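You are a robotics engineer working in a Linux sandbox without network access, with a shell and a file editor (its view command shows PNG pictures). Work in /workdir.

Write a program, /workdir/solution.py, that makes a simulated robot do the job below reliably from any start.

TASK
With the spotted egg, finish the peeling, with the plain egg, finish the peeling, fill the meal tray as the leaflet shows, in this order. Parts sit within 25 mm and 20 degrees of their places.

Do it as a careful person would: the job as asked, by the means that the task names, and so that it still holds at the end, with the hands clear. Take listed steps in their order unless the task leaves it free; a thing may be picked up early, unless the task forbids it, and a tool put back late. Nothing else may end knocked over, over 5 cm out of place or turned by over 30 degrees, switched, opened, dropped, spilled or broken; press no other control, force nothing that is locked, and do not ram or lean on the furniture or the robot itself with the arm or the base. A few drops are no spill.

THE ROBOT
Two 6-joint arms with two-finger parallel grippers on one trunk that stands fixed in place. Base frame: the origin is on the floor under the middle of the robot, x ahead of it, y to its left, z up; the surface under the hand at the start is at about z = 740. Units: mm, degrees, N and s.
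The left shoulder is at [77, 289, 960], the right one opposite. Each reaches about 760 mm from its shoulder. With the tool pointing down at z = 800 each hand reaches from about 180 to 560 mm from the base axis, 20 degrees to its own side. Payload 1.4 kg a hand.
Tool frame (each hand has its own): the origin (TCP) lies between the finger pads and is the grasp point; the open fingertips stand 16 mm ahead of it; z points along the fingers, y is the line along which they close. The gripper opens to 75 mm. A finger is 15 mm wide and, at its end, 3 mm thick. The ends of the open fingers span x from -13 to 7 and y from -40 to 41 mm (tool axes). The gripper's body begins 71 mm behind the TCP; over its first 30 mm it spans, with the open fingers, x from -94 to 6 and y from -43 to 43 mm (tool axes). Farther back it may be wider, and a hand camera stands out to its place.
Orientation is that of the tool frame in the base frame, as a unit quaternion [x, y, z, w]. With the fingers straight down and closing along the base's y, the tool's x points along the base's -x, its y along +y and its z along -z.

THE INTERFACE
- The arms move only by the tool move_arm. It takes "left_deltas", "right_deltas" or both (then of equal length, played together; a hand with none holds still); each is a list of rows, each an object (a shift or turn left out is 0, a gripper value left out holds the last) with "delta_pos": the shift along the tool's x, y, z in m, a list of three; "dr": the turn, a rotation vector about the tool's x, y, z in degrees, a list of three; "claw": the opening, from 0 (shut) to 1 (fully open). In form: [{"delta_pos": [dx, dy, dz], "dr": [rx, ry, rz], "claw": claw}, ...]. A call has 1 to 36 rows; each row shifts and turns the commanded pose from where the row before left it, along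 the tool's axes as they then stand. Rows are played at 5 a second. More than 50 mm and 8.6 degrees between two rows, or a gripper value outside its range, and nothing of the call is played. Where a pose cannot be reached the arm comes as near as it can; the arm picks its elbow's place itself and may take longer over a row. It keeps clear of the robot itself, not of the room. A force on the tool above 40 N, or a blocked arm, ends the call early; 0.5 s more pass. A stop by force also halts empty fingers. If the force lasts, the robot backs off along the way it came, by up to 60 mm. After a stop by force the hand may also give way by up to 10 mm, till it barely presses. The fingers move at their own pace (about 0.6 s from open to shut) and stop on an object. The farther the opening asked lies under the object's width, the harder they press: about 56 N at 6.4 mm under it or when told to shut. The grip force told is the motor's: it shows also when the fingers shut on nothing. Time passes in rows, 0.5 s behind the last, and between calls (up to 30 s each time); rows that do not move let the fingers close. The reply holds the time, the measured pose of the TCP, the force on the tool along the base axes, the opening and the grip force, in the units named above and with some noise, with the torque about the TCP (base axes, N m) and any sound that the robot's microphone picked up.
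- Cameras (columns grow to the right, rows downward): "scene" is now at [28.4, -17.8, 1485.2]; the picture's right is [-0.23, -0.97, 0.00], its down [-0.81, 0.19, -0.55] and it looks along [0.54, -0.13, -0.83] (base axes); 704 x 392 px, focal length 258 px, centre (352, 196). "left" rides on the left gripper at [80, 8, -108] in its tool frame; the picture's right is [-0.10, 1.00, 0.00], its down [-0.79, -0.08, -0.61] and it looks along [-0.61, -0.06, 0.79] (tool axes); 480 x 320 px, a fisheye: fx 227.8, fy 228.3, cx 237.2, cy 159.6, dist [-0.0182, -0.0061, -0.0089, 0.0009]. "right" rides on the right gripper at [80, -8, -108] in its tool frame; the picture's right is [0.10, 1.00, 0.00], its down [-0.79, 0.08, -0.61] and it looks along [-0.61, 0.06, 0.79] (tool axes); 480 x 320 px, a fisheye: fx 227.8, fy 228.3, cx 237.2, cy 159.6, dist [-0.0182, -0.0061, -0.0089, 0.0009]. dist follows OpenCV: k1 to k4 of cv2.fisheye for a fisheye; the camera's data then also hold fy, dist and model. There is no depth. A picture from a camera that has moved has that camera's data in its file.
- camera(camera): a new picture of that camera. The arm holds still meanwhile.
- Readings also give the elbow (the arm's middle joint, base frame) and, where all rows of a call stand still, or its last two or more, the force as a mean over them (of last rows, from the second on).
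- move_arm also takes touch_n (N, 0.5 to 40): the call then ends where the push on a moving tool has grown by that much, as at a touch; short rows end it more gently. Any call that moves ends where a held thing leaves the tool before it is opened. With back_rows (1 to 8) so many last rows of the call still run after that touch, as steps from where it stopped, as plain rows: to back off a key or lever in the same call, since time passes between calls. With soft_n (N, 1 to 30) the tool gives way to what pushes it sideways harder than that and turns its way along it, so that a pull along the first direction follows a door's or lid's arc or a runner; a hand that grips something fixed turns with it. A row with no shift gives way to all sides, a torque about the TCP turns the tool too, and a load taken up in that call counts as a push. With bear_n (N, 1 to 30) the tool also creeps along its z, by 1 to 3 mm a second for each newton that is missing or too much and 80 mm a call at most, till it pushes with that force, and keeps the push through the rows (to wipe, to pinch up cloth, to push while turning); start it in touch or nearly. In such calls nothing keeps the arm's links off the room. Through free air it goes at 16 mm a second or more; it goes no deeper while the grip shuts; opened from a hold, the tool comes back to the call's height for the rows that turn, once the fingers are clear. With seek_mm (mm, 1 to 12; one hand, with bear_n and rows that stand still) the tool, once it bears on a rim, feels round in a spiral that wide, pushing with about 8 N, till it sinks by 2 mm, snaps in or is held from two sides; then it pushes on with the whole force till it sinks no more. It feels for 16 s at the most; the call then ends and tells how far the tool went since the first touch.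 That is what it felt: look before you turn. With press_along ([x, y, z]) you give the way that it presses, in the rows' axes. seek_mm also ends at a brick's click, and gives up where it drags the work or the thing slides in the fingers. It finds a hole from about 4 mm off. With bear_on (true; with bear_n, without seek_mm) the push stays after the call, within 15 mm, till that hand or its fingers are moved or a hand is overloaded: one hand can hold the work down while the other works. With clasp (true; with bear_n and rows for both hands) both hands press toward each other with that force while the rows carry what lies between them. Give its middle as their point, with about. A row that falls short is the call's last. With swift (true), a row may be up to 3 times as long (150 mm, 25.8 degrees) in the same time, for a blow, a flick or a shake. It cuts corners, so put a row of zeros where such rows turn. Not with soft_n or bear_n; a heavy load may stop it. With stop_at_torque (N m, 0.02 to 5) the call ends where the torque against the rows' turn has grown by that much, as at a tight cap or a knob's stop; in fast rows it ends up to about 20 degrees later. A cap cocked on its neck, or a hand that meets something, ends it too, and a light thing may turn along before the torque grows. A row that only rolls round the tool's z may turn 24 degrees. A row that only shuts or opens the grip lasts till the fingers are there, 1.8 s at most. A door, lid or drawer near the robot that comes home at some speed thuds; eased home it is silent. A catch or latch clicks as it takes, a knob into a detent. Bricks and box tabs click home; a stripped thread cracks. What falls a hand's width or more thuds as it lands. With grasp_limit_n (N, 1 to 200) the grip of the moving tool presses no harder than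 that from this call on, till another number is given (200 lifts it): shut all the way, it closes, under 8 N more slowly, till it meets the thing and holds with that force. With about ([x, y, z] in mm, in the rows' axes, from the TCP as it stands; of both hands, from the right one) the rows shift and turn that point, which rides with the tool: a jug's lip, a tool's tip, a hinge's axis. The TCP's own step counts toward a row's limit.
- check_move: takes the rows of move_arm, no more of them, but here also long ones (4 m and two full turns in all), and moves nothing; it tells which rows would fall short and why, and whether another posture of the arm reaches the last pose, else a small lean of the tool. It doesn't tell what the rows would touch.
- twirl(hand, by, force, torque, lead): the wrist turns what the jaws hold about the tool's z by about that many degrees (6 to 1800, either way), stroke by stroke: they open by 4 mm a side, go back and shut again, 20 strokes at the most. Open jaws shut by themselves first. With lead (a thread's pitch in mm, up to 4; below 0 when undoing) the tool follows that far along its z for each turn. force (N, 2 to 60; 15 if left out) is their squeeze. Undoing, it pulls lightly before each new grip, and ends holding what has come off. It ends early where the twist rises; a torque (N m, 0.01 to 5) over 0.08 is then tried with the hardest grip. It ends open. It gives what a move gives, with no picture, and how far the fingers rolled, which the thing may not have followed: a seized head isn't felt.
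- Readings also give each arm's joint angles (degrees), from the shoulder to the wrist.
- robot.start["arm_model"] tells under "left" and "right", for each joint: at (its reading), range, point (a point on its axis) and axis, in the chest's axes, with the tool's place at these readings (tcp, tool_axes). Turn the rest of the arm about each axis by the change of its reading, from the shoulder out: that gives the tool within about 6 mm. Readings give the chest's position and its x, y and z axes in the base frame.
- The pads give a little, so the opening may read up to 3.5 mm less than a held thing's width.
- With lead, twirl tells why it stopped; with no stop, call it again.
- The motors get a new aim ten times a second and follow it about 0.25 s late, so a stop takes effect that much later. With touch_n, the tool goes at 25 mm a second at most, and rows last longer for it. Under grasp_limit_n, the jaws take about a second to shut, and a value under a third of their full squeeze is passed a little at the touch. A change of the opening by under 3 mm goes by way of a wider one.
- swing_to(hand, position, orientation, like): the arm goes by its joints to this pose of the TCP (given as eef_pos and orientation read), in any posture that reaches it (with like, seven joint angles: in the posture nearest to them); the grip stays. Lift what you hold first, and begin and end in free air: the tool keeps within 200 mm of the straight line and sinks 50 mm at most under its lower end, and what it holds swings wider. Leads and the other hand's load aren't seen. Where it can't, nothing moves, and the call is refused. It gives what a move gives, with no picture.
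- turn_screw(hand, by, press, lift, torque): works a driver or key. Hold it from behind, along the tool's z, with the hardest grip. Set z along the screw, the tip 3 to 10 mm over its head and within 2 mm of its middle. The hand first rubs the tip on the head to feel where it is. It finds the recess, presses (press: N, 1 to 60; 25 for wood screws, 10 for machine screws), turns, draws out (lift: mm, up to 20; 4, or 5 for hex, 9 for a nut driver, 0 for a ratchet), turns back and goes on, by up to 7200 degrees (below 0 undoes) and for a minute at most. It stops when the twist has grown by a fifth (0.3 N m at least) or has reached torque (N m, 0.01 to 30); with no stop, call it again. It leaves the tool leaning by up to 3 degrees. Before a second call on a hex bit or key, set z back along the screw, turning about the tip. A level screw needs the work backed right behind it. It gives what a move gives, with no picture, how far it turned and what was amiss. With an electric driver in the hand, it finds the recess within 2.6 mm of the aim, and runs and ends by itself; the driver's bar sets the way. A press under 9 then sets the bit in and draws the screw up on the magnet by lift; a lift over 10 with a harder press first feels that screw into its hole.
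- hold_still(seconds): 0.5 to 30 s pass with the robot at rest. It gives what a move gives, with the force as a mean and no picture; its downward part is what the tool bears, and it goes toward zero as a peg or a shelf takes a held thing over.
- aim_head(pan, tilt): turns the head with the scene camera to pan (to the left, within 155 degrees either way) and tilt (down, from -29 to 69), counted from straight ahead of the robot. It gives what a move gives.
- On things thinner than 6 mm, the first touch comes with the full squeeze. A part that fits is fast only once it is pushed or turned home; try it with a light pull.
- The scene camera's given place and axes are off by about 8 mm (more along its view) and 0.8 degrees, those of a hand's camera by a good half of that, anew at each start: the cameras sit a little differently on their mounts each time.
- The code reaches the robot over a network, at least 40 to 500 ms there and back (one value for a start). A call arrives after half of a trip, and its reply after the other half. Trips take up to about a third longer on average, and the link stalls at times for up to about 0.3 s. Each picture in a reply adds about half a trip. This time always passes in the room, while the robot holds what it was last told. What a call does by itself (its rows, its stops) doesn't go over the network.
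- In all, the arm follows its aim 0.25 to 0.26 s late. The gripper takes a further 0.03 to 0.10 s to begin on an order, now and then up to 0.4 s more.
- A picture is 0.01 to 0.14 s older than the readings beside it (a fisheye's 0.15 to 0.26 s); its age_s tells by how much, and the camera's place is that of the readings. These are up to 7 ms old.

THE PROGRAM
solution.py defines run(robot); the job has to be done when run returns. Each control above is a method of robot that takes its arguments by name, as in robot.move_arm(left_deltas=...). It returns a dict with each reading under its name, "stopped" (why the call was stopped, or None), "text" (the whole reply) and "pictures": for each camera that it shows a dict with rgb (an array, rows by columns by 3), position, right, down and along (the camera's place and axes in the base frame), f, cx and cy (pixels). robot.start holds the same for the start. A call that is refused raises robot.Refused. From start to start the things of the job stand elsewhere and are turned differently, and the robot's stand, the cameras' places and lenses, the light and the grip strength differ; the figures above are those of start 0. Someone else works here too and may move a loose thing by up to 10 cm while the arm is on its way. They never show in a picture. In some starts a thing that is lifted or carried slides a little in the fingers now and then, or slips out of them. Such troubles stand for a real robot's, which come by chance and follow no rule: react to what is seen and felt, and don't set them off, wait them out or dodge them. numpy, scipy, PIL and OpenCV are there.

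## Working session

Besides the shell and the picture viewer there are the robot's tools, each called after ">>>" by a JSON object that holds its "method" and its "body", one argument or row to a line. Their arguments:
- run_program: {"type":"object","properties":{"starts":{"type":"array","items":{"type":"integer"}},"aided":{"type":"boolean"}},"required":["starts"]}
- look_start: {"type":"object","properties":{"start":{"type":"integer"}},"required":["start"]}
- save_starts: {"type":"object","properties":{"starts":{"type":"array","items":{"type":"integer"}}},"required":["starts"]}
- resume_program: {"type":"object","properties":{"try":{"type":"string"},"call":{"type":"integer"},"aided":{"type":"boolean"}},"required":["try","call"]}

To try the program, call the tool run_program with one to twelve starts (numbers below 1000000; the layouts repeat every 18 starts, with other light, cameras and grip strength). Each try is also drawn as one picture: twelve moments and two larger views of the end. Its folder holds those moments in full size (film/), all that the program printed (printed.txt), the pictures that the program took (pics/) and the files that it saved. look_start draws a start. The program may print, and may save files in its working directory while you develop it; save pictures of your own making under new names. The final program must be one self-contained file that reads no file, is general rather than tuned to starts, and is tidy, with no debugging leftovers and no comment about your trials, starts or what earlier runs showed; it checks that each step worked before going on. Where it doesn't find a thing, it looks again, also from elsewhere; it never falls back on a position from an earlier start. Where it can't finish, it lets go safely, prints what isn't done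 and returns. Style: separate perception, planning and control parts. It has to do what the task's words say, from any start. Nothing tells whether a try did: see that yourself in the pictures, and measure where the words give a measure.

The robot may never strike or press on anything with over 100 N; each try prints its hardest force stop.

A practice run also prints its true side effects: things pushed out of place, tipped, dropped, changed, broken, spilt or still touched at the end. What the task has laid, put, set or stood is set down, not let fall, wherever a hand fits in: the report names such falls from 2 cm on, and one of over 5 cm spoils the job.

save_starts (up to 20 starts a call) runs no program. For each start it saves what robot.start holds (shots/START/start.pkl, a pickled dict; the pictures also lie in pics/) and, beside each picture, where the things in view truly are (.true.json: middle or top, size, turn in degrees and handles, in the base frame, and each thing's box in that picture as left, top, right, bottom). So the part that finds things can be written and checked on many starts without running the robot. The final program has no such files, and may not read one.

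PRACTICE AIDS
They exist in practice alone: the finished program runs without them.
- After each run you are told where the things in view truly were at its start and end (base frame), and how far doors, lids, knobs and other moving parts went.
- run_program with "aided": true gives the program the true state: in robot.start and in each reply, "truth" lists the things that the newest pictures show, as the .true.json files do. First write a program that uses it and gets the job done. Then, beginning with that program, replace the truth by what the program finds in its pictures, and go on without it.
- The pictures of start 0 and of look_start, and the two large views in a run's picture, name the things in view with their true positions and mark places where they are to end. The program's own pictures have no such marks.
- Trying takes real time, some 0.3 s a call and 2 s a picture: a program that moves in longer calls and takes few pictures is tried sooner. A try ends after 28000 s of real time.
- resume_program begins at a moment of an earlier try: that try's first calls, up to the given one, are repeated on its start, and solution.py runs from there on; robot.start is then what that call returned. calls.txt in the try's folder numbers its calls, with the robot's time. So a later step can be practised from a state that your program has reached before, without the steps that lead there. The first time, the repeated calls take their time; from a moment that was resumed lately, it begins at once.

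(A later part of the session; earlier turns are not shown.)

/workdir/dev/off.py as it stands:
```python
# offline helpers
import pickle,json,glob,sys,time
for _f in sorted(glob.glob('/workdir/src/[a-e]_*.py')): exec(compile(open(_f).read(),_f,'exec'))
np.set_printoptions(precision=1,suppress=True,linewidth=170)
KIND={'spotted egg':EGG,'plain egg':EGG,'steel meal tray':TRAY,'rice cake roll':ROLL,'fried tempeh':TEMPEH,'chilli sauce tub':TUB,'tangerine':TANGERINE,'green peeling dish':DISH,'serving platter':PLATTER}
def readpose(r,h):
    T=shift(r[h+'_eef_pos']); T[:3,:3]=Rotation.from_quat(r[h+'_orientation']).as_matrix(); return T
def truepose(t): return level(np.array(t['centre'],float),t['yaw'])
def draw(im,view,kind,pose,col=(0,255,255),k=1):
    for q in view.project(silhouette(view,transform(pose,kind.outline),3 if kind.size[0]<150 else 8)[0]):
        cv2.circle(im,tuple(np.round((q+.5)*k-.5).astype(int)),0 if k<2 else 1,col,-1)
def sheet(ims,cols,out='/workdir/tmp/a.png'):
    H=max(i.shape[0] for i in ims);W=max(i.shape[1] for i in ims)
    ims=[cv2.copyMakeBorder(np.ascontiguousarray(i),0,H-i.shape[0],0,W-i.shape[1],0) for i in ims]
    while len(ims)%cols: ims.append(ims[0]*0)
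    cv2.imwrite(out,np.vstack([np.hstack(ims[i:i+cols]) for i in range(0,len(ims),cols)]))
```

```bash
cd /workdir && grep -vE "area|plan cpu0.0" runs/043_start50/trace.txt | awk '$1>=507 && $1<=640' | sed 's/bias \[[^]]*\] //' | cut -c1-210; echo; grep -vE "area|plan cpu0.0" runs/043_start53/trace.txt | awk '$1>=283 && $1<=375' | cut -c1-200; awk '$1>=299 && $1<=316' runs/043_start53/moves.txt | cut -c1-250; python dev/looks.py 043_start50 2 1.3 - 74 75
```

```text
507 t851 survey cpu0.1 leaflet [691.8  29.1  -7.2]
510 t855 survey cpu0.2 leaflet [691.8  29.1  -7.2]
513 t859 survey cpu0.2 leaflet [691.8  29.1  -7.2]
517 t866 survey cpu0.1 leaflet [691.8  29.1  -7.2]
520 t870 survey cpu0.1 leaflet [691.8  29.1  -7.2]
520 t870 plan cpu1.0 3.1 r[260, -340, 769](r203 c-79 l0 t0) -> r[543, -110, 772](r519 c-104 l-1 t0) gap9
523 t878 look#76 r[261, -342, 824](r205 c-79 l0 t0) by [0.7 0.  0. ] tub(-4,-2,0;0) cpu0.2
526 t887 look#77 r[230, -281, 828](r170 c-51 l-30 t0) by [0.8 0.  0. ] tub(-6,0,0;0) cpu0.1
530 t890 look#78 r[227, -279, 797](r168 c-52 l-31 t0) by [-1.7  0.  -0. ] tub(-6,-0,0;0) cpu0.1
531 t892 down r[226, -278, 772](r167 c-52 l-31 t0) miss [ 0.1 -0.2  0.7  0.1 -0.  -0.1]
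533 t896 grip 15 r[225, -278, 771](r166 c-52 l-31 t0) opening 46.4 force 14.2
537 t904 look#79 r[544, -119, 821](r516 c-103 l-29 t0) by [-1.3 -0.9  0.1] tray(-1,5,0;1) plai(-2,5,0;2)~-68 firs(-4,5,-1;1) held tub(-2,5,-2;0) [ 0.4  0.2 -1.3  0.6 -0.7  0.6] cpu1.1
544 t915 let go 59.9
546 t916 look#80 r[536, -110, 826](r512 c-104 l-29 t3) by [-0.2 -0.1 -0.2] tray(-1,6,0;1) tub(-2,5,0;0) plai(-2,6,0;6)~-77 firs(-3,5,-1;1) cpu1.2
546 t916 SERVED tub [ 0.5  1.8 45. ]
546 t916 plan cpu1.6 3.0 r[453, -356, 773](r397 c-20 l5 t0) -> r[551, -180, 772](r505 c-97 l5 t0) gap9
549 t923 look#81 r[454, -355, 829](r398 c-20 l5 t0) by [ 2.2  0.4 -0.6] plat(-2,-0,0;1) tang(-1,-1,0;0) cpu0.3
554 t929 look#82 r[454, -355, 805](r398 c-20 l4 t0) by [ 1.7  0.5 -0. ] plat(-2,1,0;0) tang(-1,-0,0;0) cpu0.3
556 t932 down r[454, -355, 776](r398 c-20 l5 t0) miss [ 1.2 -0.9  3.3  0.  -0.3  0.1]
559 t937 grip 15 r[452, -354, 771](r395 c-21 l4 t0) opening 48.7 force 9.0
563 t947 look#83 r[551, -187, 821](r503 c83 l4 t0) by [ 0.8  0.1 -0.3] tray(1,1,0;1) temp(4,3,0;0) held tang(1,6,-3;0) [-2.2  0.7  0.2  0.2 -0.4 -0.9] cpu0.8
570 t957 let go 64.2
572 t958 look#84 r[554, -194, 830](r505 c84 l4 t0) by [ 0. -0. -0.] tray(2,-1,0;1) tang(2,2,-0;0) tub(1,1,0;0) temp(5,1,0;0) cpu1.1
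572 t958 SERVED tangerine [  -0.8    0.5 -149.8]
576 t971 look#85 l[480, 46, 880](r490 c0 l24 t0) by [-0.4  0.6 -0.1] tray(-4,-3,0;-1) dish(-2,-6,0;-0) spot(-1,-5,-0;6)~-27 firs(-3,-4,-1;-1) seco(-3,-5,-1;-1) cpu1.4
580 t976 look#86 l[487, -7, 879](r526 c0 l25 t0) by [-0.8  0.1 -0.1] tray(-3,-3,0;-1) dish(-1,-7,0;-0) plai(-2,-5,0;3)~-34 spot(-1,-5,-0;6)~-27 firs(-2,-5,-1;-1) seco(-2,-5,-1;-1) cpu1.6
584 t989 look#87 r[502, -68, 886](r499 c0 l15 t0) by [-1.6 -0.6 -0.3] tray(-1,4,0;1) plai(-1,3,0;-8)~-32 firs(-1,4,-1;0) tub(-1,4,0;0) spot(-2,5,-0;6)~-37 cpu1.5
588 t1002 look#88 l[383, -20, 883](r454 c0 l15 t0) by [-1.1 -0.  -0.1] tray(-5,-5,0;-1) seco(-3,-7,-1;-1) firs(-4,-6,-1;-1) cpu1.1
592 t1012 look#89 r[404, -200, 876](r358 c0 l15 t0) by [ 0.7  0.4 -0.1] tray(-3,3,0;1) plat(-0,6,0;1) temp(-0,3,0;1) cpu1.1
595 t1016 look#90 r[504, -125, 878](r477 c0 l15 t0) by [-0.4 -0.2 -0. ] tray(-2,4,0;1) tub(-2,4,0;0) firs(-2,4,-1;0) tang(1,4,-0;0) plai(-2,4,0;-12)~-100 seco(-2,3,-1;0) cpu1.7
595 t1016 plan cpu2.7 9.2 r[535, -43, 774](r540 c39 l23 t0) -> r[535, -48, 774](r537 c68 l25 t-1) gap4
598 t1024 look#91 r[536, -45, 831](r540 c39 l22 t0) by [-0.3  0.  -0.1] tray(1,5,0;0) plai(1,6,0;-4)~-102 spot(-0,6,-0;5)~-40 tub(0,5,0;0) firs(-1,5,-1;0) cpu1.7
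602 t1031 look#92 r[537, -39, 795](r543 c32 l22 t0) by [-0.2 -0.2  0.1] tray(1,5,0;0) plai(1,6,0;-3)~-107 tub(0,5,0;0) firs(-1,6,-1;0) cpu1.2
603 t1034 down r[538, -39, 773](r544 c32 l23 t0) miss [ 0.3  0.7  2.5  0.1 -0.2  0.2]
606 t1038 grip 8 r[538, -39, 770](r544 c32 l22 t0) opening 53.8 force 7.1
610 t1043 look#93 r[534, -46, 811](r537 c53 l23 t-1) by [0.  0.2 0.1] tray(3,3,0;0) tub(2,3,0;0) firs(1,4,-1;0) held plai(2,4,1;-3)~-109 [ 0.7 -0.7 -0.5  1.2 -1.8 -0.1] cpu1.0
617 t1054 let go 63.3
619 t1055 look#94 r[540, -47, 823](r542 c51 l29 t1) by [0.1 0.  0.1] tray(3,3,0;0) plai(2,5,-0;3)~-124 tub(2,3,0;0) spot(2,0,-0;-10)~-55 firs(0,4,-1;0) cpu1.6
619 t1055 SERVED plain egg [0.3 5.8 3.6]
622 t1058 look#95 r[516, -45, 871](r521 c44 l24 t0) by [-0.8 -0.3  0. ] tray(1,4,0;1) spot(0,5,-0;-5)~-61 plai(1,5,-0;1)~-117 firs(-0,5,-1;0) cpu1.5
626 t1071 look#96 l[496, 40, 890](r507 c0 l15 t0) by [1.  0.3 0. ] tray(-4,-2,0;-1) dish(-2,-6,0;-0) spot(-2,-4,-0;5)~-27 firs(-3,-4,-1;-1) plai(-3,-4,-0;5)~-37 cpu1.2
629 t1075 look#97 l[381, -22, 877](r454 c0 l14 t0) by [-2.  -0.  -0.1] tray(-5,-4,0;-1) seco(-3,-6,-1;-1) firs(-4,-6,-1;-1) cpu1.1
633 t1086 look#98 r[405, -201, 876](r359 c0 l15 t0) by [ 0.1  0.1 -0.4] tray(-3,3,0;1) plat(-0,6,0;1) temp(-0,3,0;1) cpu1.1
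636 t1089 look#99 r[505, -124, 880](r478 c0 l15 t0) by [-0.1 -0.2 -0.1] tray(-1,3,0;1) tub(-2,3,0;0) firs(-2,4,-1;0) tang(1,4,-0;0) plai(-1,4,-0;-3)~-3 seco(-2,3,-1;0) cpu1.4
637 t1095 end pics 109 cpu 213

284 t476 let go 59.5
286 t477 look#39 l[603, 58, 824](r594 c-61 l49 t11) bias [13.1 -3.4 -5. ] by [ 0.6 -0.  -0. ] tray(8,1,0;-0) spot(8,-0,0;-1)~-25 cpu0.8
286 t477 SERVED spotted egg [ 5.3  6.2 -3.9]
286 t477 plan cpu2.5 27.4 l[518, 199, 774](r468 c-34 l16 t-9) -> l[601, -4, 774](r620 c100 l-13 t-27) gap9
289 t485 look#40 l[526, 204, 829](r476 c-35 l17 t-9) bias [-0.4 -2.3 -6. ] by [-2.   0.4 -0.7] dish(4,2,0;-1) plai(4,1,-1;-3)~-25 cpu0.5
293 t491 look#41 l[522, 203, 801](r471 c-37 l16 t-10) bias [-0.2 -2.3 -5.8] by [0.9 0.  0.2] dish(3,2,0;-1) tray(-1,4,0;-1) plai(3,-0,-1;-3)~-27 cpu0.9
295 t495 down l[522, 200, 777](r472 c-36 l17 t-10) miss [ 2.7  1.5  3.1 -0.3 -0.3 -0.1]
299 t501 grip 8 l[518, 198, 773](r469 c-36 l16 t-10) opening 53.8 force 6.4
304 t514 look#42 l[604, -4, 832](r623 c106 l-13 t-26) bias [17.2 -3.5 -5.3] by [ 3.1  0.2 -0.7] tray(15,-3,0;-0) held plai(21,-7,8;2)~-24 [ 1.  -0.1 -0.5 -1.7 -0.  -0.3] cpu0.7
307 t518 look#43 l[615, -7, 813](r634 c111 l-16 t-25) bias [10.8 -3.1 -4.1] by [-7.3  0.4  1.2] tray(25,-8,0;-0) held plai(24,-9,0;1)~-25 [ 1.2 -1.4 -2.2 -1.1 -0.5  1.2] cpu0.5
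307 t518 SETBACK no room to set the plain egg down
312 t523 look#44 l[612, -6, 823](r631 c111 l-15 t-24) bias [ 7.7 -3.  -4.1] by [-2.7  0.1  0. ] tray(37,-12,0;-0) seco(37,-12,-0;-1) held plai(36,-13,2;1)~-26 [-0.1 -0.1 -0.5 -0.3 -0.8  0.4] cpu0.7
316 t536 look#45 l[528, 185, 821](r482 c85 l28 t-9) bias [ 2.5 -3.2 -5.2] by [ 2.  -0.1 -0.7] dish(5,1,0;-1) held plai(5,5,-1;-21)~-6 [-0.1 -1.  -1.3 -1.4  1.8 -0.7] cpu0.3
321 t545 let go 64.5
323 t546 look#46 l[523, 188, 827](r476 c83 l30 t-10) bias [ 4.6 -3.7 -4.2] by [ 1.7 -0.4  0.9] dish(3,2,0;-1) plai(5,8,-3;-5)~20 cpu0.4
323 t546 plan cpu3.5 None
323 t546 plan cpu21.2 7.4 l[533, 185, 772](r486 c31 l41 t10) -> l[626, -17, 772](r648 c25 l43 t-20) gap9
323 t546 relay cpu22.4 10800
323 t546 plan cpu1.1 20.7 l[538, 194, 769](r489 c-59 l35 t0) -> l[398, 221, 768](r346 c-19 l5 t2) gap8
326 t581 look#47 l[538, 193, 827](r490 c-58 l35 t0) bias [ 8.2 -2.5 -5.5] by [ 1.2 -0.1 -0.2] dish(1,2,0;-1) plai(0,-4,-3;-5)~18 cpu0.5
330 t586 look#48 l[534, 182, 799](r488 c-58 l35 t0) bias [ 8.  -2.7 -5.6] by [-0.  -0.1 -0.1] dish(1,1,0;-1) plai(1,-10,-3;-10)~17 cpu1.4
332 t591 down l[533, 176, 769](r488 c-57 l35 t0) miss [ 0.1  0.3  0.3 -0.2 -0.1 -0. ]
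334 t594 grip 8 l[532, 177, 765](r487 c-57 l34 t0) opening 53.0 force 10.1
339 t602 look#49 l[398, 219, 816](r347 c-19 l4 t2) bias [-3.9 -2.8 -5.4] by [-2.7  0.6 -0.4] dish(-2,4,0;-1) held plai(11,-2,-13;-15)~40 same cpu0.2
345 t612 let go 68.5
347 t613 look#50 l[389, 222, 818](r337 c-15 l2 t4) bias [-3.4 -3.  -5.1] by [ 1.5 -0.1  0.2] dish(-3,4,0;-1) plai(-0,6,0;-3)~21 cpu0.4
347 t613 plan cpu10.8 12.5 l[385, 228, 770](r333 c82 l35 t0) -> l[621, -12, 772](r641 c23 l43 t-12) gap9
350 t630 look#51 l[384, 227, 826](r332 c83 l34 t0) bias [ 0.2 -4.1 -4.6] by [ 1.9 -0.4 -0.1] dish(2,1,0;-1) plai(4,7,0;-4)~23 cpu0.4
355 t642 look#52 l[394, 227, 798](r342 c81 l35 t9) bias [-3.8 -3.8 -5. ] by [ 0.2  0.2 -0.4] dish(3,1,0;-1) plai(4,10,0;-4)~24 cpu0.5
358 t647 down l[394, 230, 772](r341 c80 l34 t9) miss [ 3.1 -0.4  2.9 -0.3 -0.7 -0.3]
362 t653 grip 8 l[391, 231, 767](r337 c80 l34 t10) opening 43.5 force 7.2
367 t665 look#53 l[626, -16, 820](r648 c22 l42 t-15) bias [13.3 -3.5 -4.1] by [-1.7  0.4  0.2] tray(14,-1,0;-0) spot(13,-0,0;8)~-21 held plai(19,-2,-0;0)~-1 [ 0.3 -0.5  0.6  0.1 -0.3 -1.4] cpu0.8
371 t670 look#54 l[595, 0, 813](r613 c24 l41 t-3) bias [10.8 -3.9 -4.1] by [ 0.7 -0.1 -0.3] tray(8,2,0;-0) spot(11,3,0;4)~-18 held plai(12,1,-0;1)~18 [ 1.  -0.1 -0.9 -0.2 -0.3 -1.5] cpu0.9
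299 2 l[518, 198, 773](r469 c-36 l16 t-10) cmd-read [ 0.1 -0.2 -0.3  0.   0.1 -0.1] trim [-0.6 -0.4 -1.3  0.1  0.4  0.1] open 53.8 F [-0.2, -0.5, -0.6] j [9.6, 63.3, 0.0, 55.2, 60.5, 73.0, -36.5]
300 7 l[515, 198, 808](r466 c-35 l15 t-10) cmd-read [ 2.3  0.3  7.4 -0.  -0.5  0.1] trim [-0.6 -0.4 -1.3  0.1  0.4  0.1] open 53.8 F [0.1, 1.2, -0.5] j [9.7, 61.4, 0.0, 50.8, 67.7, 73.0, -36.5]
302 41 l[604, -3, 827](r622 c106 l-14 t-25) cmd-read [-2.1 -1.3 -4.3  0.2  0.6  0.1] trim [0. 0. 4. 0. 0. 0.] open 53.8 F [1.3, -0.4, -0.3] j [23.0, 75.5, 0.0, 28.0, 55.0, 81.8, 98.7]
303 1 l[604, -4, 829](r623 c106 l-14 t-25) cmd-read [-3.  -0.6 -6.1  0.3  0.9  0.2] trim [0. 0. 4. 0. 0. 0.] open 53.8 F [0.6, 0.1, -0.6] j [23.0, 75.6, 0.0, 27.6, 55.1, 81.8, 98.7]
305 2 l[616, -8, 822](r635 c111 l-16 t-26) cmd-read [ 0.5 -1.3 -0.8 -0.2 -0.1  0.1] trim [0. 0. 4. 0. 0. 0.] open 53.8 F [2.2, -1.3, -2.6] j [23.1, 77.1, 0.0, 28.1, 51.1, 81.9, 103.6]
306 1 l[615, -7, 820](r634 c111 l-16 t-26) cmd-read [ 1.3 -2.2  0.4 -0.3 -0.3  0. ] trim [0. 0. 4. 0. 0. 0.] open 53.8 F [-2.5, 1.5, -0.1] j [23.0, 76.7, 0.0, 29.3, 50.5, 81.9, 103.6]
308 2 l[616, -8, 813](r636 c111 l-16 t-25) cmd-read [ 0.2 -1.6  0.3 -0.3 -0.1  0.1] trim [0. 0. 4. 0. 0. 0.] open 53.8 F [-0.7, -0.3, -0.1] j [23.0, 77.4, 0.0, 27.8, 51.1, 81.9, 103.6]
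309 1 l[610, -3, 799](r627 c111 l-15 t-22) cmd-read [ 6.8 -5.2 18.5 -1.  -2.6 -0.3] trim [0. 0. 4. 0. 0. 0.] open 53.8 F [-0.2, 0.6, -0.4] j [22.8, 80.0, 0.0, 24.5, 54.8, 81.9, 103.6]
310 3 l[613, -6, 824](r631 c111 l-15 t-24) cmd-read [ 2.4 -2.   9.2 -0.5 -1.2 -0.1] trim [0. 0. 4. 0. 0. 0.] open 53.8 F [-0.2, -1.1, -0.3] j [22.9, 79.0, 0.0, 21.5, 57.3, 82.0, 103.6]
311 1 l[612, -6, 826](r631 c111 l-15 t-24) cmd-read [ 3.2 -1.6  7.5 -0.5 -1.4 -0.1] trim [0. 0. 4. 0. 0. 0.] open 53.8 F [1.4, -0.2, -0.2] j [23.0, 78.5, 0.0, 22.2, 57.2, 82.0, 103.6]
314 39 l[529, 185, 819](r482 c85 l28 t-9) cmd-read [ 1.6  0.9 -1.2  0.2 -0.  -0.2] trim [0. 0. 4. 0. 0. 0.] open 49.0 F [0.1, -1.0, -0.5] j [19.2, 50.0, 0.0, 70.2, 56.0, 120.0, 90.4]
315 1 l[528, 185, 819](r482 c85 l28 t-9) cmd-read [ 1.7  1.1 -1.3  0.2 -0.  -0.2] trim [0. 0. 4. 0. 0. 0.] open 49.0 F [1.1, 0.4, 0.6] j [19.2, 50.0, 0.0, 70.2, 56.0, 120.0, 90.4]
```

View /workdir/tmp/a.png

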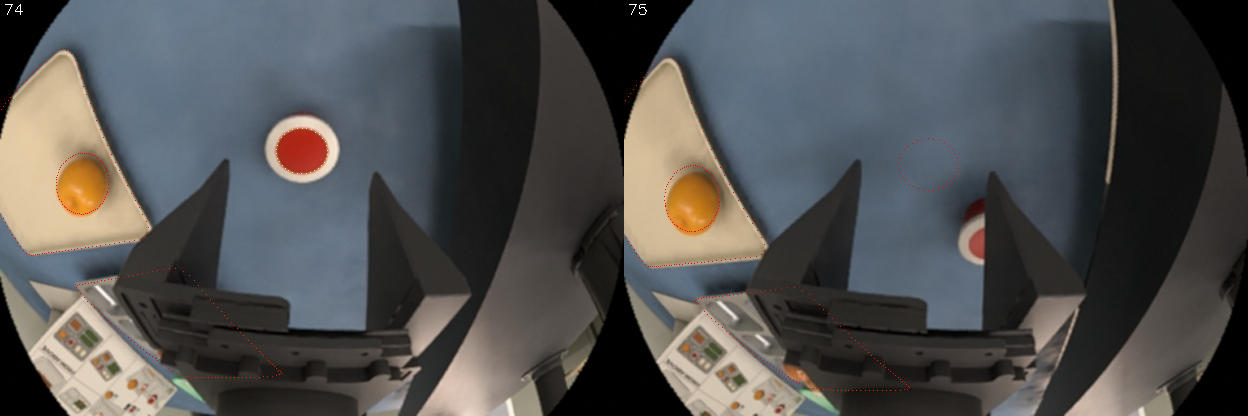

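```bash
cd /workdir; ls; wc -l src/*; cp -r src tmp/src_043; cat build.sh; ls runs | tail -15
```

```text
build.sh
dev
pics
runs
shots
solution.py
src
start0
tmp
   362 src/a_geometry.py
   754 src/b_perception.py
   694 src/c_planning.py
   256 src/d_control.py
   503 src/e_job.py
  2569 total
#!/bin/sh
# build.sh [extra files]: the parts in src/ joined into solution.py
cd /workdir && python - "$@" <<'PY'
import glob,sys
parts=[open(f).read().strip('\n') for f in sorted(glob.glob('src/[a-e]_*.py'))+sys.argv[1:]]
s='\n\n\n'.join(parts)+'\n'; compile(s,'solution.py','exec'); open('solution.py','w').write(s); print(len(s.split('\n')),'lines')
PY
041_start41
041_start89
042_start89
043_start42
043_start43
043_start44
043_start45
043_start47
043_start48
043_start49
043_start50
043_start53
043_start54
043_start56
043_start58
```

```bash
cd /workdir; cat src/e_job.py
```

```text
# ======================================================================
# The job
# ======================================================================

HEAD_AIMS = ((-5, 56), (-25, 50), (15, 50), (-5, 66))
LAST_LOOK = 28.0            # height above a grasp from which the hand aims for the last time
CARRY_HEIGHT = 44.0
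RUB_FORCE, EGG_FORCE, FIRM_FORCE, SCOUR_FORCE, FAR_FORCE = 2, 8, 15, 20, 30
SCOUR_DEPTHS = (19, 25)     # how far the command lies below the floor for a first and a second try
DRAW_DEPTH, SCOOP_DEPTH = 20, 30
REMOTE = 705.0              # from this distance on, a thing that escapes the fingers may end out of reach
SHELL_AREA = 450.0          # the least that shows of a loose piece, in mm²
SHELL_THICKNESS = 1.7       # what a piece adds to the opening once it is loose under a pad


class Job:
    def __init__(self, robot):
        self.robot = robot
        self.table = Table()
        self.arms = [Arm(robot, hand) for hand in SIDE]
        self.active = self.arms[0]      # the arm that moved last
        self.held = None                # the thing in its hand
        self.hold = None                # the pose of that thing in the tool's frame
        self.held_width = 0.0
        self.setback = None             # the setback that is still to be recovered from
        self.shown = []                 # the things that the last look showed
        self.drawn = []                 # the vessels that have been drawn nearer

    # ------------------------------------------------------------ moving about

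    def travel(self, arm, goal, opening=FULL_OPENING):
        """Take an arm over the things to a pose, with the other arm out of the way."""
        for other in self.arms:
            if other is not arm:
                self.park(other)
        self.fly(arm, goal, opening)

    def fly(self, arm, goal, opening=FULL_OPENING):
        self.active = arm
        if self.held is None:
            arm.fly(plan_path(self.table, arm, goal, opening), 0, opening)
        else:
            arm.fly(plan_path(self.table, arm, goal, arm.opening, self.held), 4)
            self.track(arm)

    def is_parked(self, arm):
        return norm(at(arm.pose) - at(parking(arm.hand))) < 40

    def park(self, *arms):
        for arm in arms:
            if not self.is_parked(arm):
                self.fly(arm, parking(arm.hand))

    def track(self, arm):
        """Let the held thing's pose follow the hand."""
        if self.held is not None:
            self.held.pose = arm.pose @ self.hold

    def is_holding(self, arm):
        return self.held is not None and arm.opening > self.held_width - 14

    # ------------------------------------------------------------ looking

    def wide_views(self):
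        """Views of the whole table: the scene camera's with several aims, then those of the hands."""
        for pan, tilt in HEAD_AIMS:
            self.park(*self.arms)
            self.robot.aim_head(pan=pan, tilt=tilt)
            picture = self.robot.camera(camera='scene')['pictures']['scene']
            yield View(picture, camera_pose(picture))
        for arm in self.arms:
            for tool in lookouts(arm.hand):
                self.travel(arm, tool)
                yield arm.look()

    def find_all(self):
        """Look over the table, from one place after another, until everything has been seen."""
        table = self.table
        for view in self.wide_views():
            survey(view, table, [thing for thing in table.everything if thing.pose is None])
            if table.things == table.everything:
                return

    def look(self, arm, *wanted):
        """Look with a hand's camera, and correct the arm and the things near it. The wanted things must show."""
        view, tool = arm.look(), arm.pose
        if self.held is not None:
            if not self.is_holding(arm):
                raise Setback(f'the {self.held.name} has slipped out')
            self.track(arm)
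            pose = fit_held(view, self.held, tool)
            if pose is not None:
                self.held.pose, self.hold = pose, inverse(tool) @ pose
            hide_food(view, self.held)
        self.shown, error = inspect(view, self.table, tool, (4, 2) if arm.gaugings else (8, 3), wanted, self.held)
        arm.correct(error, any(thing.kind in HOLLOWS for thing in self.shown))
        self.track(arm)
        for thing in wanted:
            if thing not in self.shown:
                raise Lost(thing)
        return view.moved(arm.pose @ inverse(tool))

    def overlook(self, thing, *more):
        """A view from above that shows a thing, and maybe more."""
        require(thing, *more)
        move = cheapest(self.arms, lambda arm, bound: viewpoint(arm, thing, bound))
        if move is None:
            raise Stuck(thing)
        self.travel(move.arm, move.place)
        return self.look(move.arm, thing, *more)

    def examine(self, *things):
        """Like overlook, from other sides if need be; None if no view shows the things."""
        views = []
        return views[0] if self.persist(lambda: views.append(self.overlook(*things)), lambda: views, 4) else None

    def seek(self, thing):
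        """Look for a lost thing where it last was, then wherever a wide view shows one like it."""
        def is_there():
            with suppress(Setback):
                self.overlook(thing)
                return True

        last, ruled_out = thing.pose, []
        if is_there():
            return
        for view in self.wide_views():
            if not survey(view, self.table, [thing], ruled_out):
                continue
            if thing.pose is last or is_there():
                return
            ruled_out.append(at(thing.pose))
            if last is None:
                thing.pose = None
            else:
                note_pose(self.table, thing, last)
                last = thing.pose

    # ------------------------------------------------------------ gripping

    def approach(self, thing, move, plan, above=raised, opening=FULL_OPENING):
        """Bring the hand over a thing, and return the move as `plan(arm, bound)` renews it after each look."""
        arm = move.arm
        for looks in range(6):
            self.travel(arm, above(move.grasp.tool), opening)
            self.look(arm, thing)
            move = plan(arm, np.inf)
            if move is None:
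                raise Setback(f'no way to get at the {thing.name}')
            if is_close(arm.pose, above(move.grasp.tool), looks):
                return move
        raise Setback(f'the hand did not come to rest over the {thing.name}')

    def reach_for(self, thing, move, plan):
        """Bring the open fingers just above a thing, and aim them for the last time."""
        move = self.approach(thing, move, plan)
        grasp, before = move.grasp, thing.pose
        move.arm.come_over(grasp.tool, LAST_LOOK, raised, grasp.width + 2 * grasp.gap)
        self.look(move.arm, thing)
        if norm(at(thing.pose) - at(before)) > 12:
            raise Setback(f'the {thing.name} has moved')
        grasp.tool = shift(at(thing.pose) - at(before)) @ grasp.tool
        return move

    def pick_up(self, thing, grasps_of, places_for, force):
        """Take a thing with a grasp that suits one of the places that `places_for(arm, fine)` gives;
        returns the move, or None if no arm has one."""
        def plan(arm, bound):
            return plan_move(self.table, arm, thing, grasps_of(thing), places_for(arm, False), bound)

        move = cheapest(self.arms, plan)
        if move is None:
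            return None
        move = self.reach_for(thing, move, plan)
        arm, grasp = move.arm, move.grasp
        arm.come_down(grasp.tool)
        if is_scoop(grasp.tool):
            arm.scoop(grasp.tool, SCOOP_DEPTH, grasp.width + 4)
        else:
            arm.settle(grasp.tool, 2.0)
        arm.grip(force)
        if not -9 < arm.opening - grasp.width < 7:
            raise Missed(thing)
        self.held, self.held_width = thing, arm.opening
        self.hold = gripped(thing, grasp.tool if is_scoop(grasp.tool) else arm.pose)
        self.lift(arm)
        return move

    def lift(self, arm):
        """Lift the held thing to the height at which it is carried."""
        self.track(arm)
        position = at(self.held.pose)
        arm.rise(max(0, self.table.at_rest(self.held.kind, position)[2] + CARRY_HEIGHT - position[2]))
        self.track(arm)

    def placing(self, arm, places_for):
        """The tool's pose for the best of the places that the held thing can be brought to."""
        grasp = Grasps(arm.pose[None], np.array([arm.opening + 1]), np.array([RELEASE_GAP]), np.zeros(1))
        move = best_place(self.table, arm, self.held, grasp, places_for(arm, True))
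        if move is None:
            raise Setback(f'no room to set the {self.held.name} down')
        return move.place

    def carry(self, arm, place, places_for, *vessel):
        """Carry the held thing over a place, renewing that after each look; returns the place."""
        for looks in range(5):
            self.travel(arm, lifted(place, CARRY_HEIGHT))
            self.look(arm, *vessel)
            place = self.placing(arm, places_for)
            if is_close(arm.pose, lifted(place, CARRY_HEIGHT), looks):
                break
        return place

    def lay_down(self, arm, place, places_for, *vessel):
        """Set the held thing down at the best of the places, and see where it has come to rest."""
        thing = self.held
        place = self.carry(arm, place, places_for, *vessel)
        arm.come_over(place, LAST_LOOK, lifted)
        arm.take_up_slack()
        arm.go(lifted(place, -2), 9)
        self.let_go(arm, release_opening(self.table, thing, arm.pose, arm.opening + 1.5))
        self.look(arm, thing)

    def let_go(self, arm, opening, pressed=False):
        """Open the fingers as far as there is room, lift the hand if it is among the things, and open it fully.
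        A hand that may be `pressed` on something goes straight up first, so as not to drag it along."""
        self.track(arm)
        if self.held is not None:
            note_pose(self.table, self.held, self.held.pose)
            self.held = None
        for egg in self.table.eggs:
            egg.certainty = 0.0
        arm.set_fingers(opening)
        if at(arm.pose)[2] < TABLE_Z + 75:
            if pressed:
                arm.rise(15)
            arm.go(raised(arm.pose, HOVER + 5), 15)
        arm.set_fingers(FULL_OPENING, 2)

    def transfer(self, thing, grasps_of, places_for, *vessel, force=FIRM_FORCE):
        """Move a thing to one of the places; False if no arm can."""
        move = self.pick_up(thing, grasps_of, places_for, EGG_FORCE if thing.kind is EGG else force)
        if move is not None:
            self.lay_down(move.arm, move.place, places_for, *vessel)
        return move is not None

    def draw_nearer(self, thing):
        """Draw a thing a little nearer with the shut fingers, laid on top of a food or dipped into a vessel;
        False if no arm can. No vessel is drawn twice."""
        is_vessel = thing.kind in HOLLOWS
        plan = partial(plan_tug if is_vessel else plan_draw, self.table, thing)
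        move = None if thing in self.drawn else cheapest(self.arms, plan)
        if move is None:
            return False
        move = self.approach(thing, move, plan, lifted, 0.0)
        self.drawn += [thing] * is_vessel
        move.arm.draw(move.grasp.tool, move.place, 0 if is_vessel else DRAW_DEPTH)
        self.look(move.arm, thing)
        return True

    # ------------------------------------------------------------ setbacks

    def set_aside(self, arm):
        """Set the held thing down at the nearest free place."""
        self.lift(arm)
        self.look(arm)
        places = spare_places(self.table, self.held)
        self.lay_down(arm, self.placing(arm, lambda arm, fine: places), lambda arm, fine: places)

    def recover(self):
        """After a setback: set down what is held, lift the hand clear, and find what was lost."""
        arm, thing = self.active, self.held
        arm.shunned.append(arm.pose)
        arm.wait_for_fingers()
        if self.is_holding(arm):
            self.set_aside(arm)
        else:
            self.let_go(arm, arm.opening + 10, pressed=True)
            if thing is not None:
                self.look(arm, thing)
        if isinstance(self.setback, Lost):
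            self.seek(self.setback.thing)
            for food in self.table.contents(self.setback.thing):
                if food not in self.shown:
                    self.seek(food)
        self.setback = None

    def persist(self, step, done, tries):
        """Repeat a step until it is done, with a recovery after each setback."""
        for arm in self.arms:
            arm.shunned = []
        while tries > 0:
            try:
                if self.setback is not None:
                    self.recover()
                if not done():
                    step()
                if done():
                    return True
                tries -= 1
            except Setback as setback:
                print('Setback:', setback)
                self.setback = setback
                tries -= setback.tries_used
        return False

    # ------------------------------------------------------------ peeling

    def scour_egg(self, egg, piece, work):
        """Take an egg up and rub a piece of its shell off on the floor of the dish, until that is seen to lie there."""
        table = self.table

        def scouring(arm, fine):
            return scouring_places(table, arm, egg, piece)

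        def resting(arm, fine):
            return resting_places(table, arm, egg)

        move = self.pick_up(egg, side_grasps, scouring, SCOUR_FORCE)
        if move is None:
            return self.turn_egg(egg)
        arm = move.arm
        spot = self.carry(arm, move.place, scouring, table.dish) @ self.hold
        hover, before = arm.pose, litter_at(table, at(spot)[None], 36)

        def came_off():
            return litter_at(table, at(spot)[None], 36) > before + SHELL_AREA

        for depth in SCOUR_DEPTHS:
            place = spot @ inverse(self.hold)
            arm.come_over(place, LAST_LOOK, lifted)
            arm.scour(place, depth, SCOUR_SWAY + 5)
            work[piece] -= 0.3 if piece == UNDERSIDE else 0.2
            arm.go(hover, 12)
            self.look(arm)
            if came_off():
                work[piece] = 0
                break
        self.lay_down(arm, self.placing(arm, resting), resting, table.dish)
        if came_off():
            work[piece] = 0

    def turn_egg(self, egg):
        """Lay an egg that can't be worked on where it is at a better place in the dish."""
        if not (self.transfer(egg, grasps_for, lambda arm, fine: resting_places(self.table, arm, egg), self.table.dish)
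                or self.bring_nearer(egg)):
            raise Stuck(egg)

    def rub_flanks(self, egg, work):
        """Slide the lightly shut fingers down an egg's flanks, until both pieces are felt to come loose and part them."""
        def plan(arm, bound):
            return plan_rub(self.table, arm, egg, bound)

        move = cheapest(self.arms, plan) if self.table.dish.covers(at(egg.pose)) else None
        if move is None:
            return self.turn_egg(egg)
        move = self.reach_for(egg, move, plan)
        arm, top = move.arm, raised(move.grasp.tool, RUB_TO - RUB_FROM - 1)
        arm.come_down(top)
        for _ in range(3):
            arm.settle(top, 2.0)
            arm.grip(RUB_FORCE)
            if not -6 < arm.opening - move.grasp.width < 7:
                raise Missed(egg)
            parted = arm.opening + 1.6 * SHELL_THICKNESS
            work[FLANKS] -= arm.stroke_down(RUB_TO - RUB_FROM, lambda: arm.opening > parted) / 25
            if arm.opening > parted:
                work[FLANKS] = 0
            if work[FLANKS] <= 0:
                break
            arm.set_fingers(arm.opening + 8)
            arm.go(top, 8)
        self.let_go(arm, release_opening(self.table, egg, arm.pose, arm.opening + 1.5))
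        self.look(arm, egg)

    def peel(self, egg):
        """Take the shell off an egg. A piece is done with once it was seen or felt to come loose,
        or has been rubbed several times as far as a piece needs."""
        work = dict.fromkeys((UNDERSIDE, CAP, FLANKS), 1.0)

        def step():
            require(self.table.dish, egg)
            piece = next(piece for piece in work if work[piece] > 0)
            if piece == FLANKS:
                self.rub_flanks(egg, work)
            else:
                self.scour_egg(egg, piece, work)

        egg.peeled = self.persist(step, lambda: max(work.values()) <= 0, 24)
        return egg.peeled

    # ------------------------------------------------------------ filling the tray

    def bring_nearer(self, thing):
        """Carry a thing that is hard to get at to a handier spot, or draw it there; False if no arm can."""
        if thing not in self.shown:
            self.overlook(thing)
            return True
        distance, wall = distance_out(thing), wall_before(self.table, thing)
        if distance > REMOTE and wall is None and self.draw_nearer(thing) and distance_out(thing) < distance - 4:
            return True
        nearer, force = nearer_places(self.table, thing), FAR_FORCE if thing.kind.period else FIRM_FORCE
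        return (self.transfer(thing, partial(far_grasps, self.table), lambda arm, fine: nearer, force=force)
                or wall is not None and self.draw_nearer(wall) or self.draw_nearer(thing))

    def serve(self, food):
        """Take a food to its place, by way of other spots if no arm can do it in one move.
        An egg is lifted out of its loose shell by its ends."""
        table, relayed = self.table, False

        def places(arm, fine):
            return places_near(table, food, meal_place(table, food), arm.hand, fine)

        def is_done():
            return is_served(table, food, 17, 15)

        def step():
            nonlocal relayed
            require(table.tray, food)
            match_rolls(table)
            in_shell = food.peeled and table.dish.covers(at(food.pose)) and not relayed
            grasps_of = end_grasps if in_shell else grasps_for
            if is_done() or self.transfer(food, grasps_of, places, table.tray):
                return
            relay = relay_places(table, self.arms, food, meal_place(table, food))
            if relay is None:
                raise Stuck(table.tray)
            if self.transfer(food, grasps_of, lambda arm, fine: relay):
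                relayed = True
            elif in_shell:
                self.turn_egg(food)
            elif not self.bring_nearer(food):
                raise Stuck(food)

        self.persist(step, is_done, 20)

    def confirm(self, food):
        """Whether a food lies well within the bounds of its place, by a look from above and, in doubt, from a second side."""
        table = self.table

        def step():
            self.overlook(food, table.tray)
            self.active.shunned.append(self.active.pose)

        if is_served(table, food, 60, 90):
            self.persist(step, lambda: food in self.shown and is_served(table, food, 15, 12), 2)
        return is_served(table, food, 19, 15)

    def fill_tray(self):
        table = self.table
        view = self.examine(table.tray)
        if view is None:
            return
        table.tray.pose = tray_direction(view, table.tray.pose)
        nearer_roll_first(table)
        astray = table.foods
        for _ in range(3):
            for food in astray:
                self.serve(food)
            self.shown = []
            astray = [food for food in table.foods if not self.confirm(food)]
            if not astray:
                return

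    # ------------------------------------------------------------ from start to end

    def work(self):
        table = self.table
        self.persist(self.find_all, lambda: table.things == table.everything, 1)
        self.examine(table.dish, *table.eggs)
        if all(self.peel(egg) for egg in table.eggs):
            self.fill_tray()

    def withdraw(self):
        """Leave both hands empty and clear of the table."""
        def clear():
            return self.held is None and all(map(self.is_parked, self.arms))

        def lower_and_open():
            arm = self.active
            if self.held is not None:
                self.track(arm)
                arm.go(shift(self.table.at_rest(self.held.kind, at(self.held.pose)) - at(self.held.pose)) @ arm.pose, 6)
            self.let_go(arm, arm.opening + 10)

        for _ in range(3):
            if self.persist(lambda: self.park(*self.arms), clear, 3):
                return
            self.setback = None
            self.persist(lower_and_open, lambda: self.held is None, 1)

    def report(self):
        undone = [f'the {egg.name} is not peeled' for egg in self.table.eggs if not egg.peeled]
        undone += [f'the {food.name} is not in its place' for food in self.table.foods if not is_served(self.table, food, 25, 20)]
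        print('Not done: ' + '; '.join(undone) + '.' if undone else 'Both eggs are peeled and the tray is filled.')


def run(robot):
    job = Job(robot)
    job.work()
    job.withdraw()
    job.report()
```

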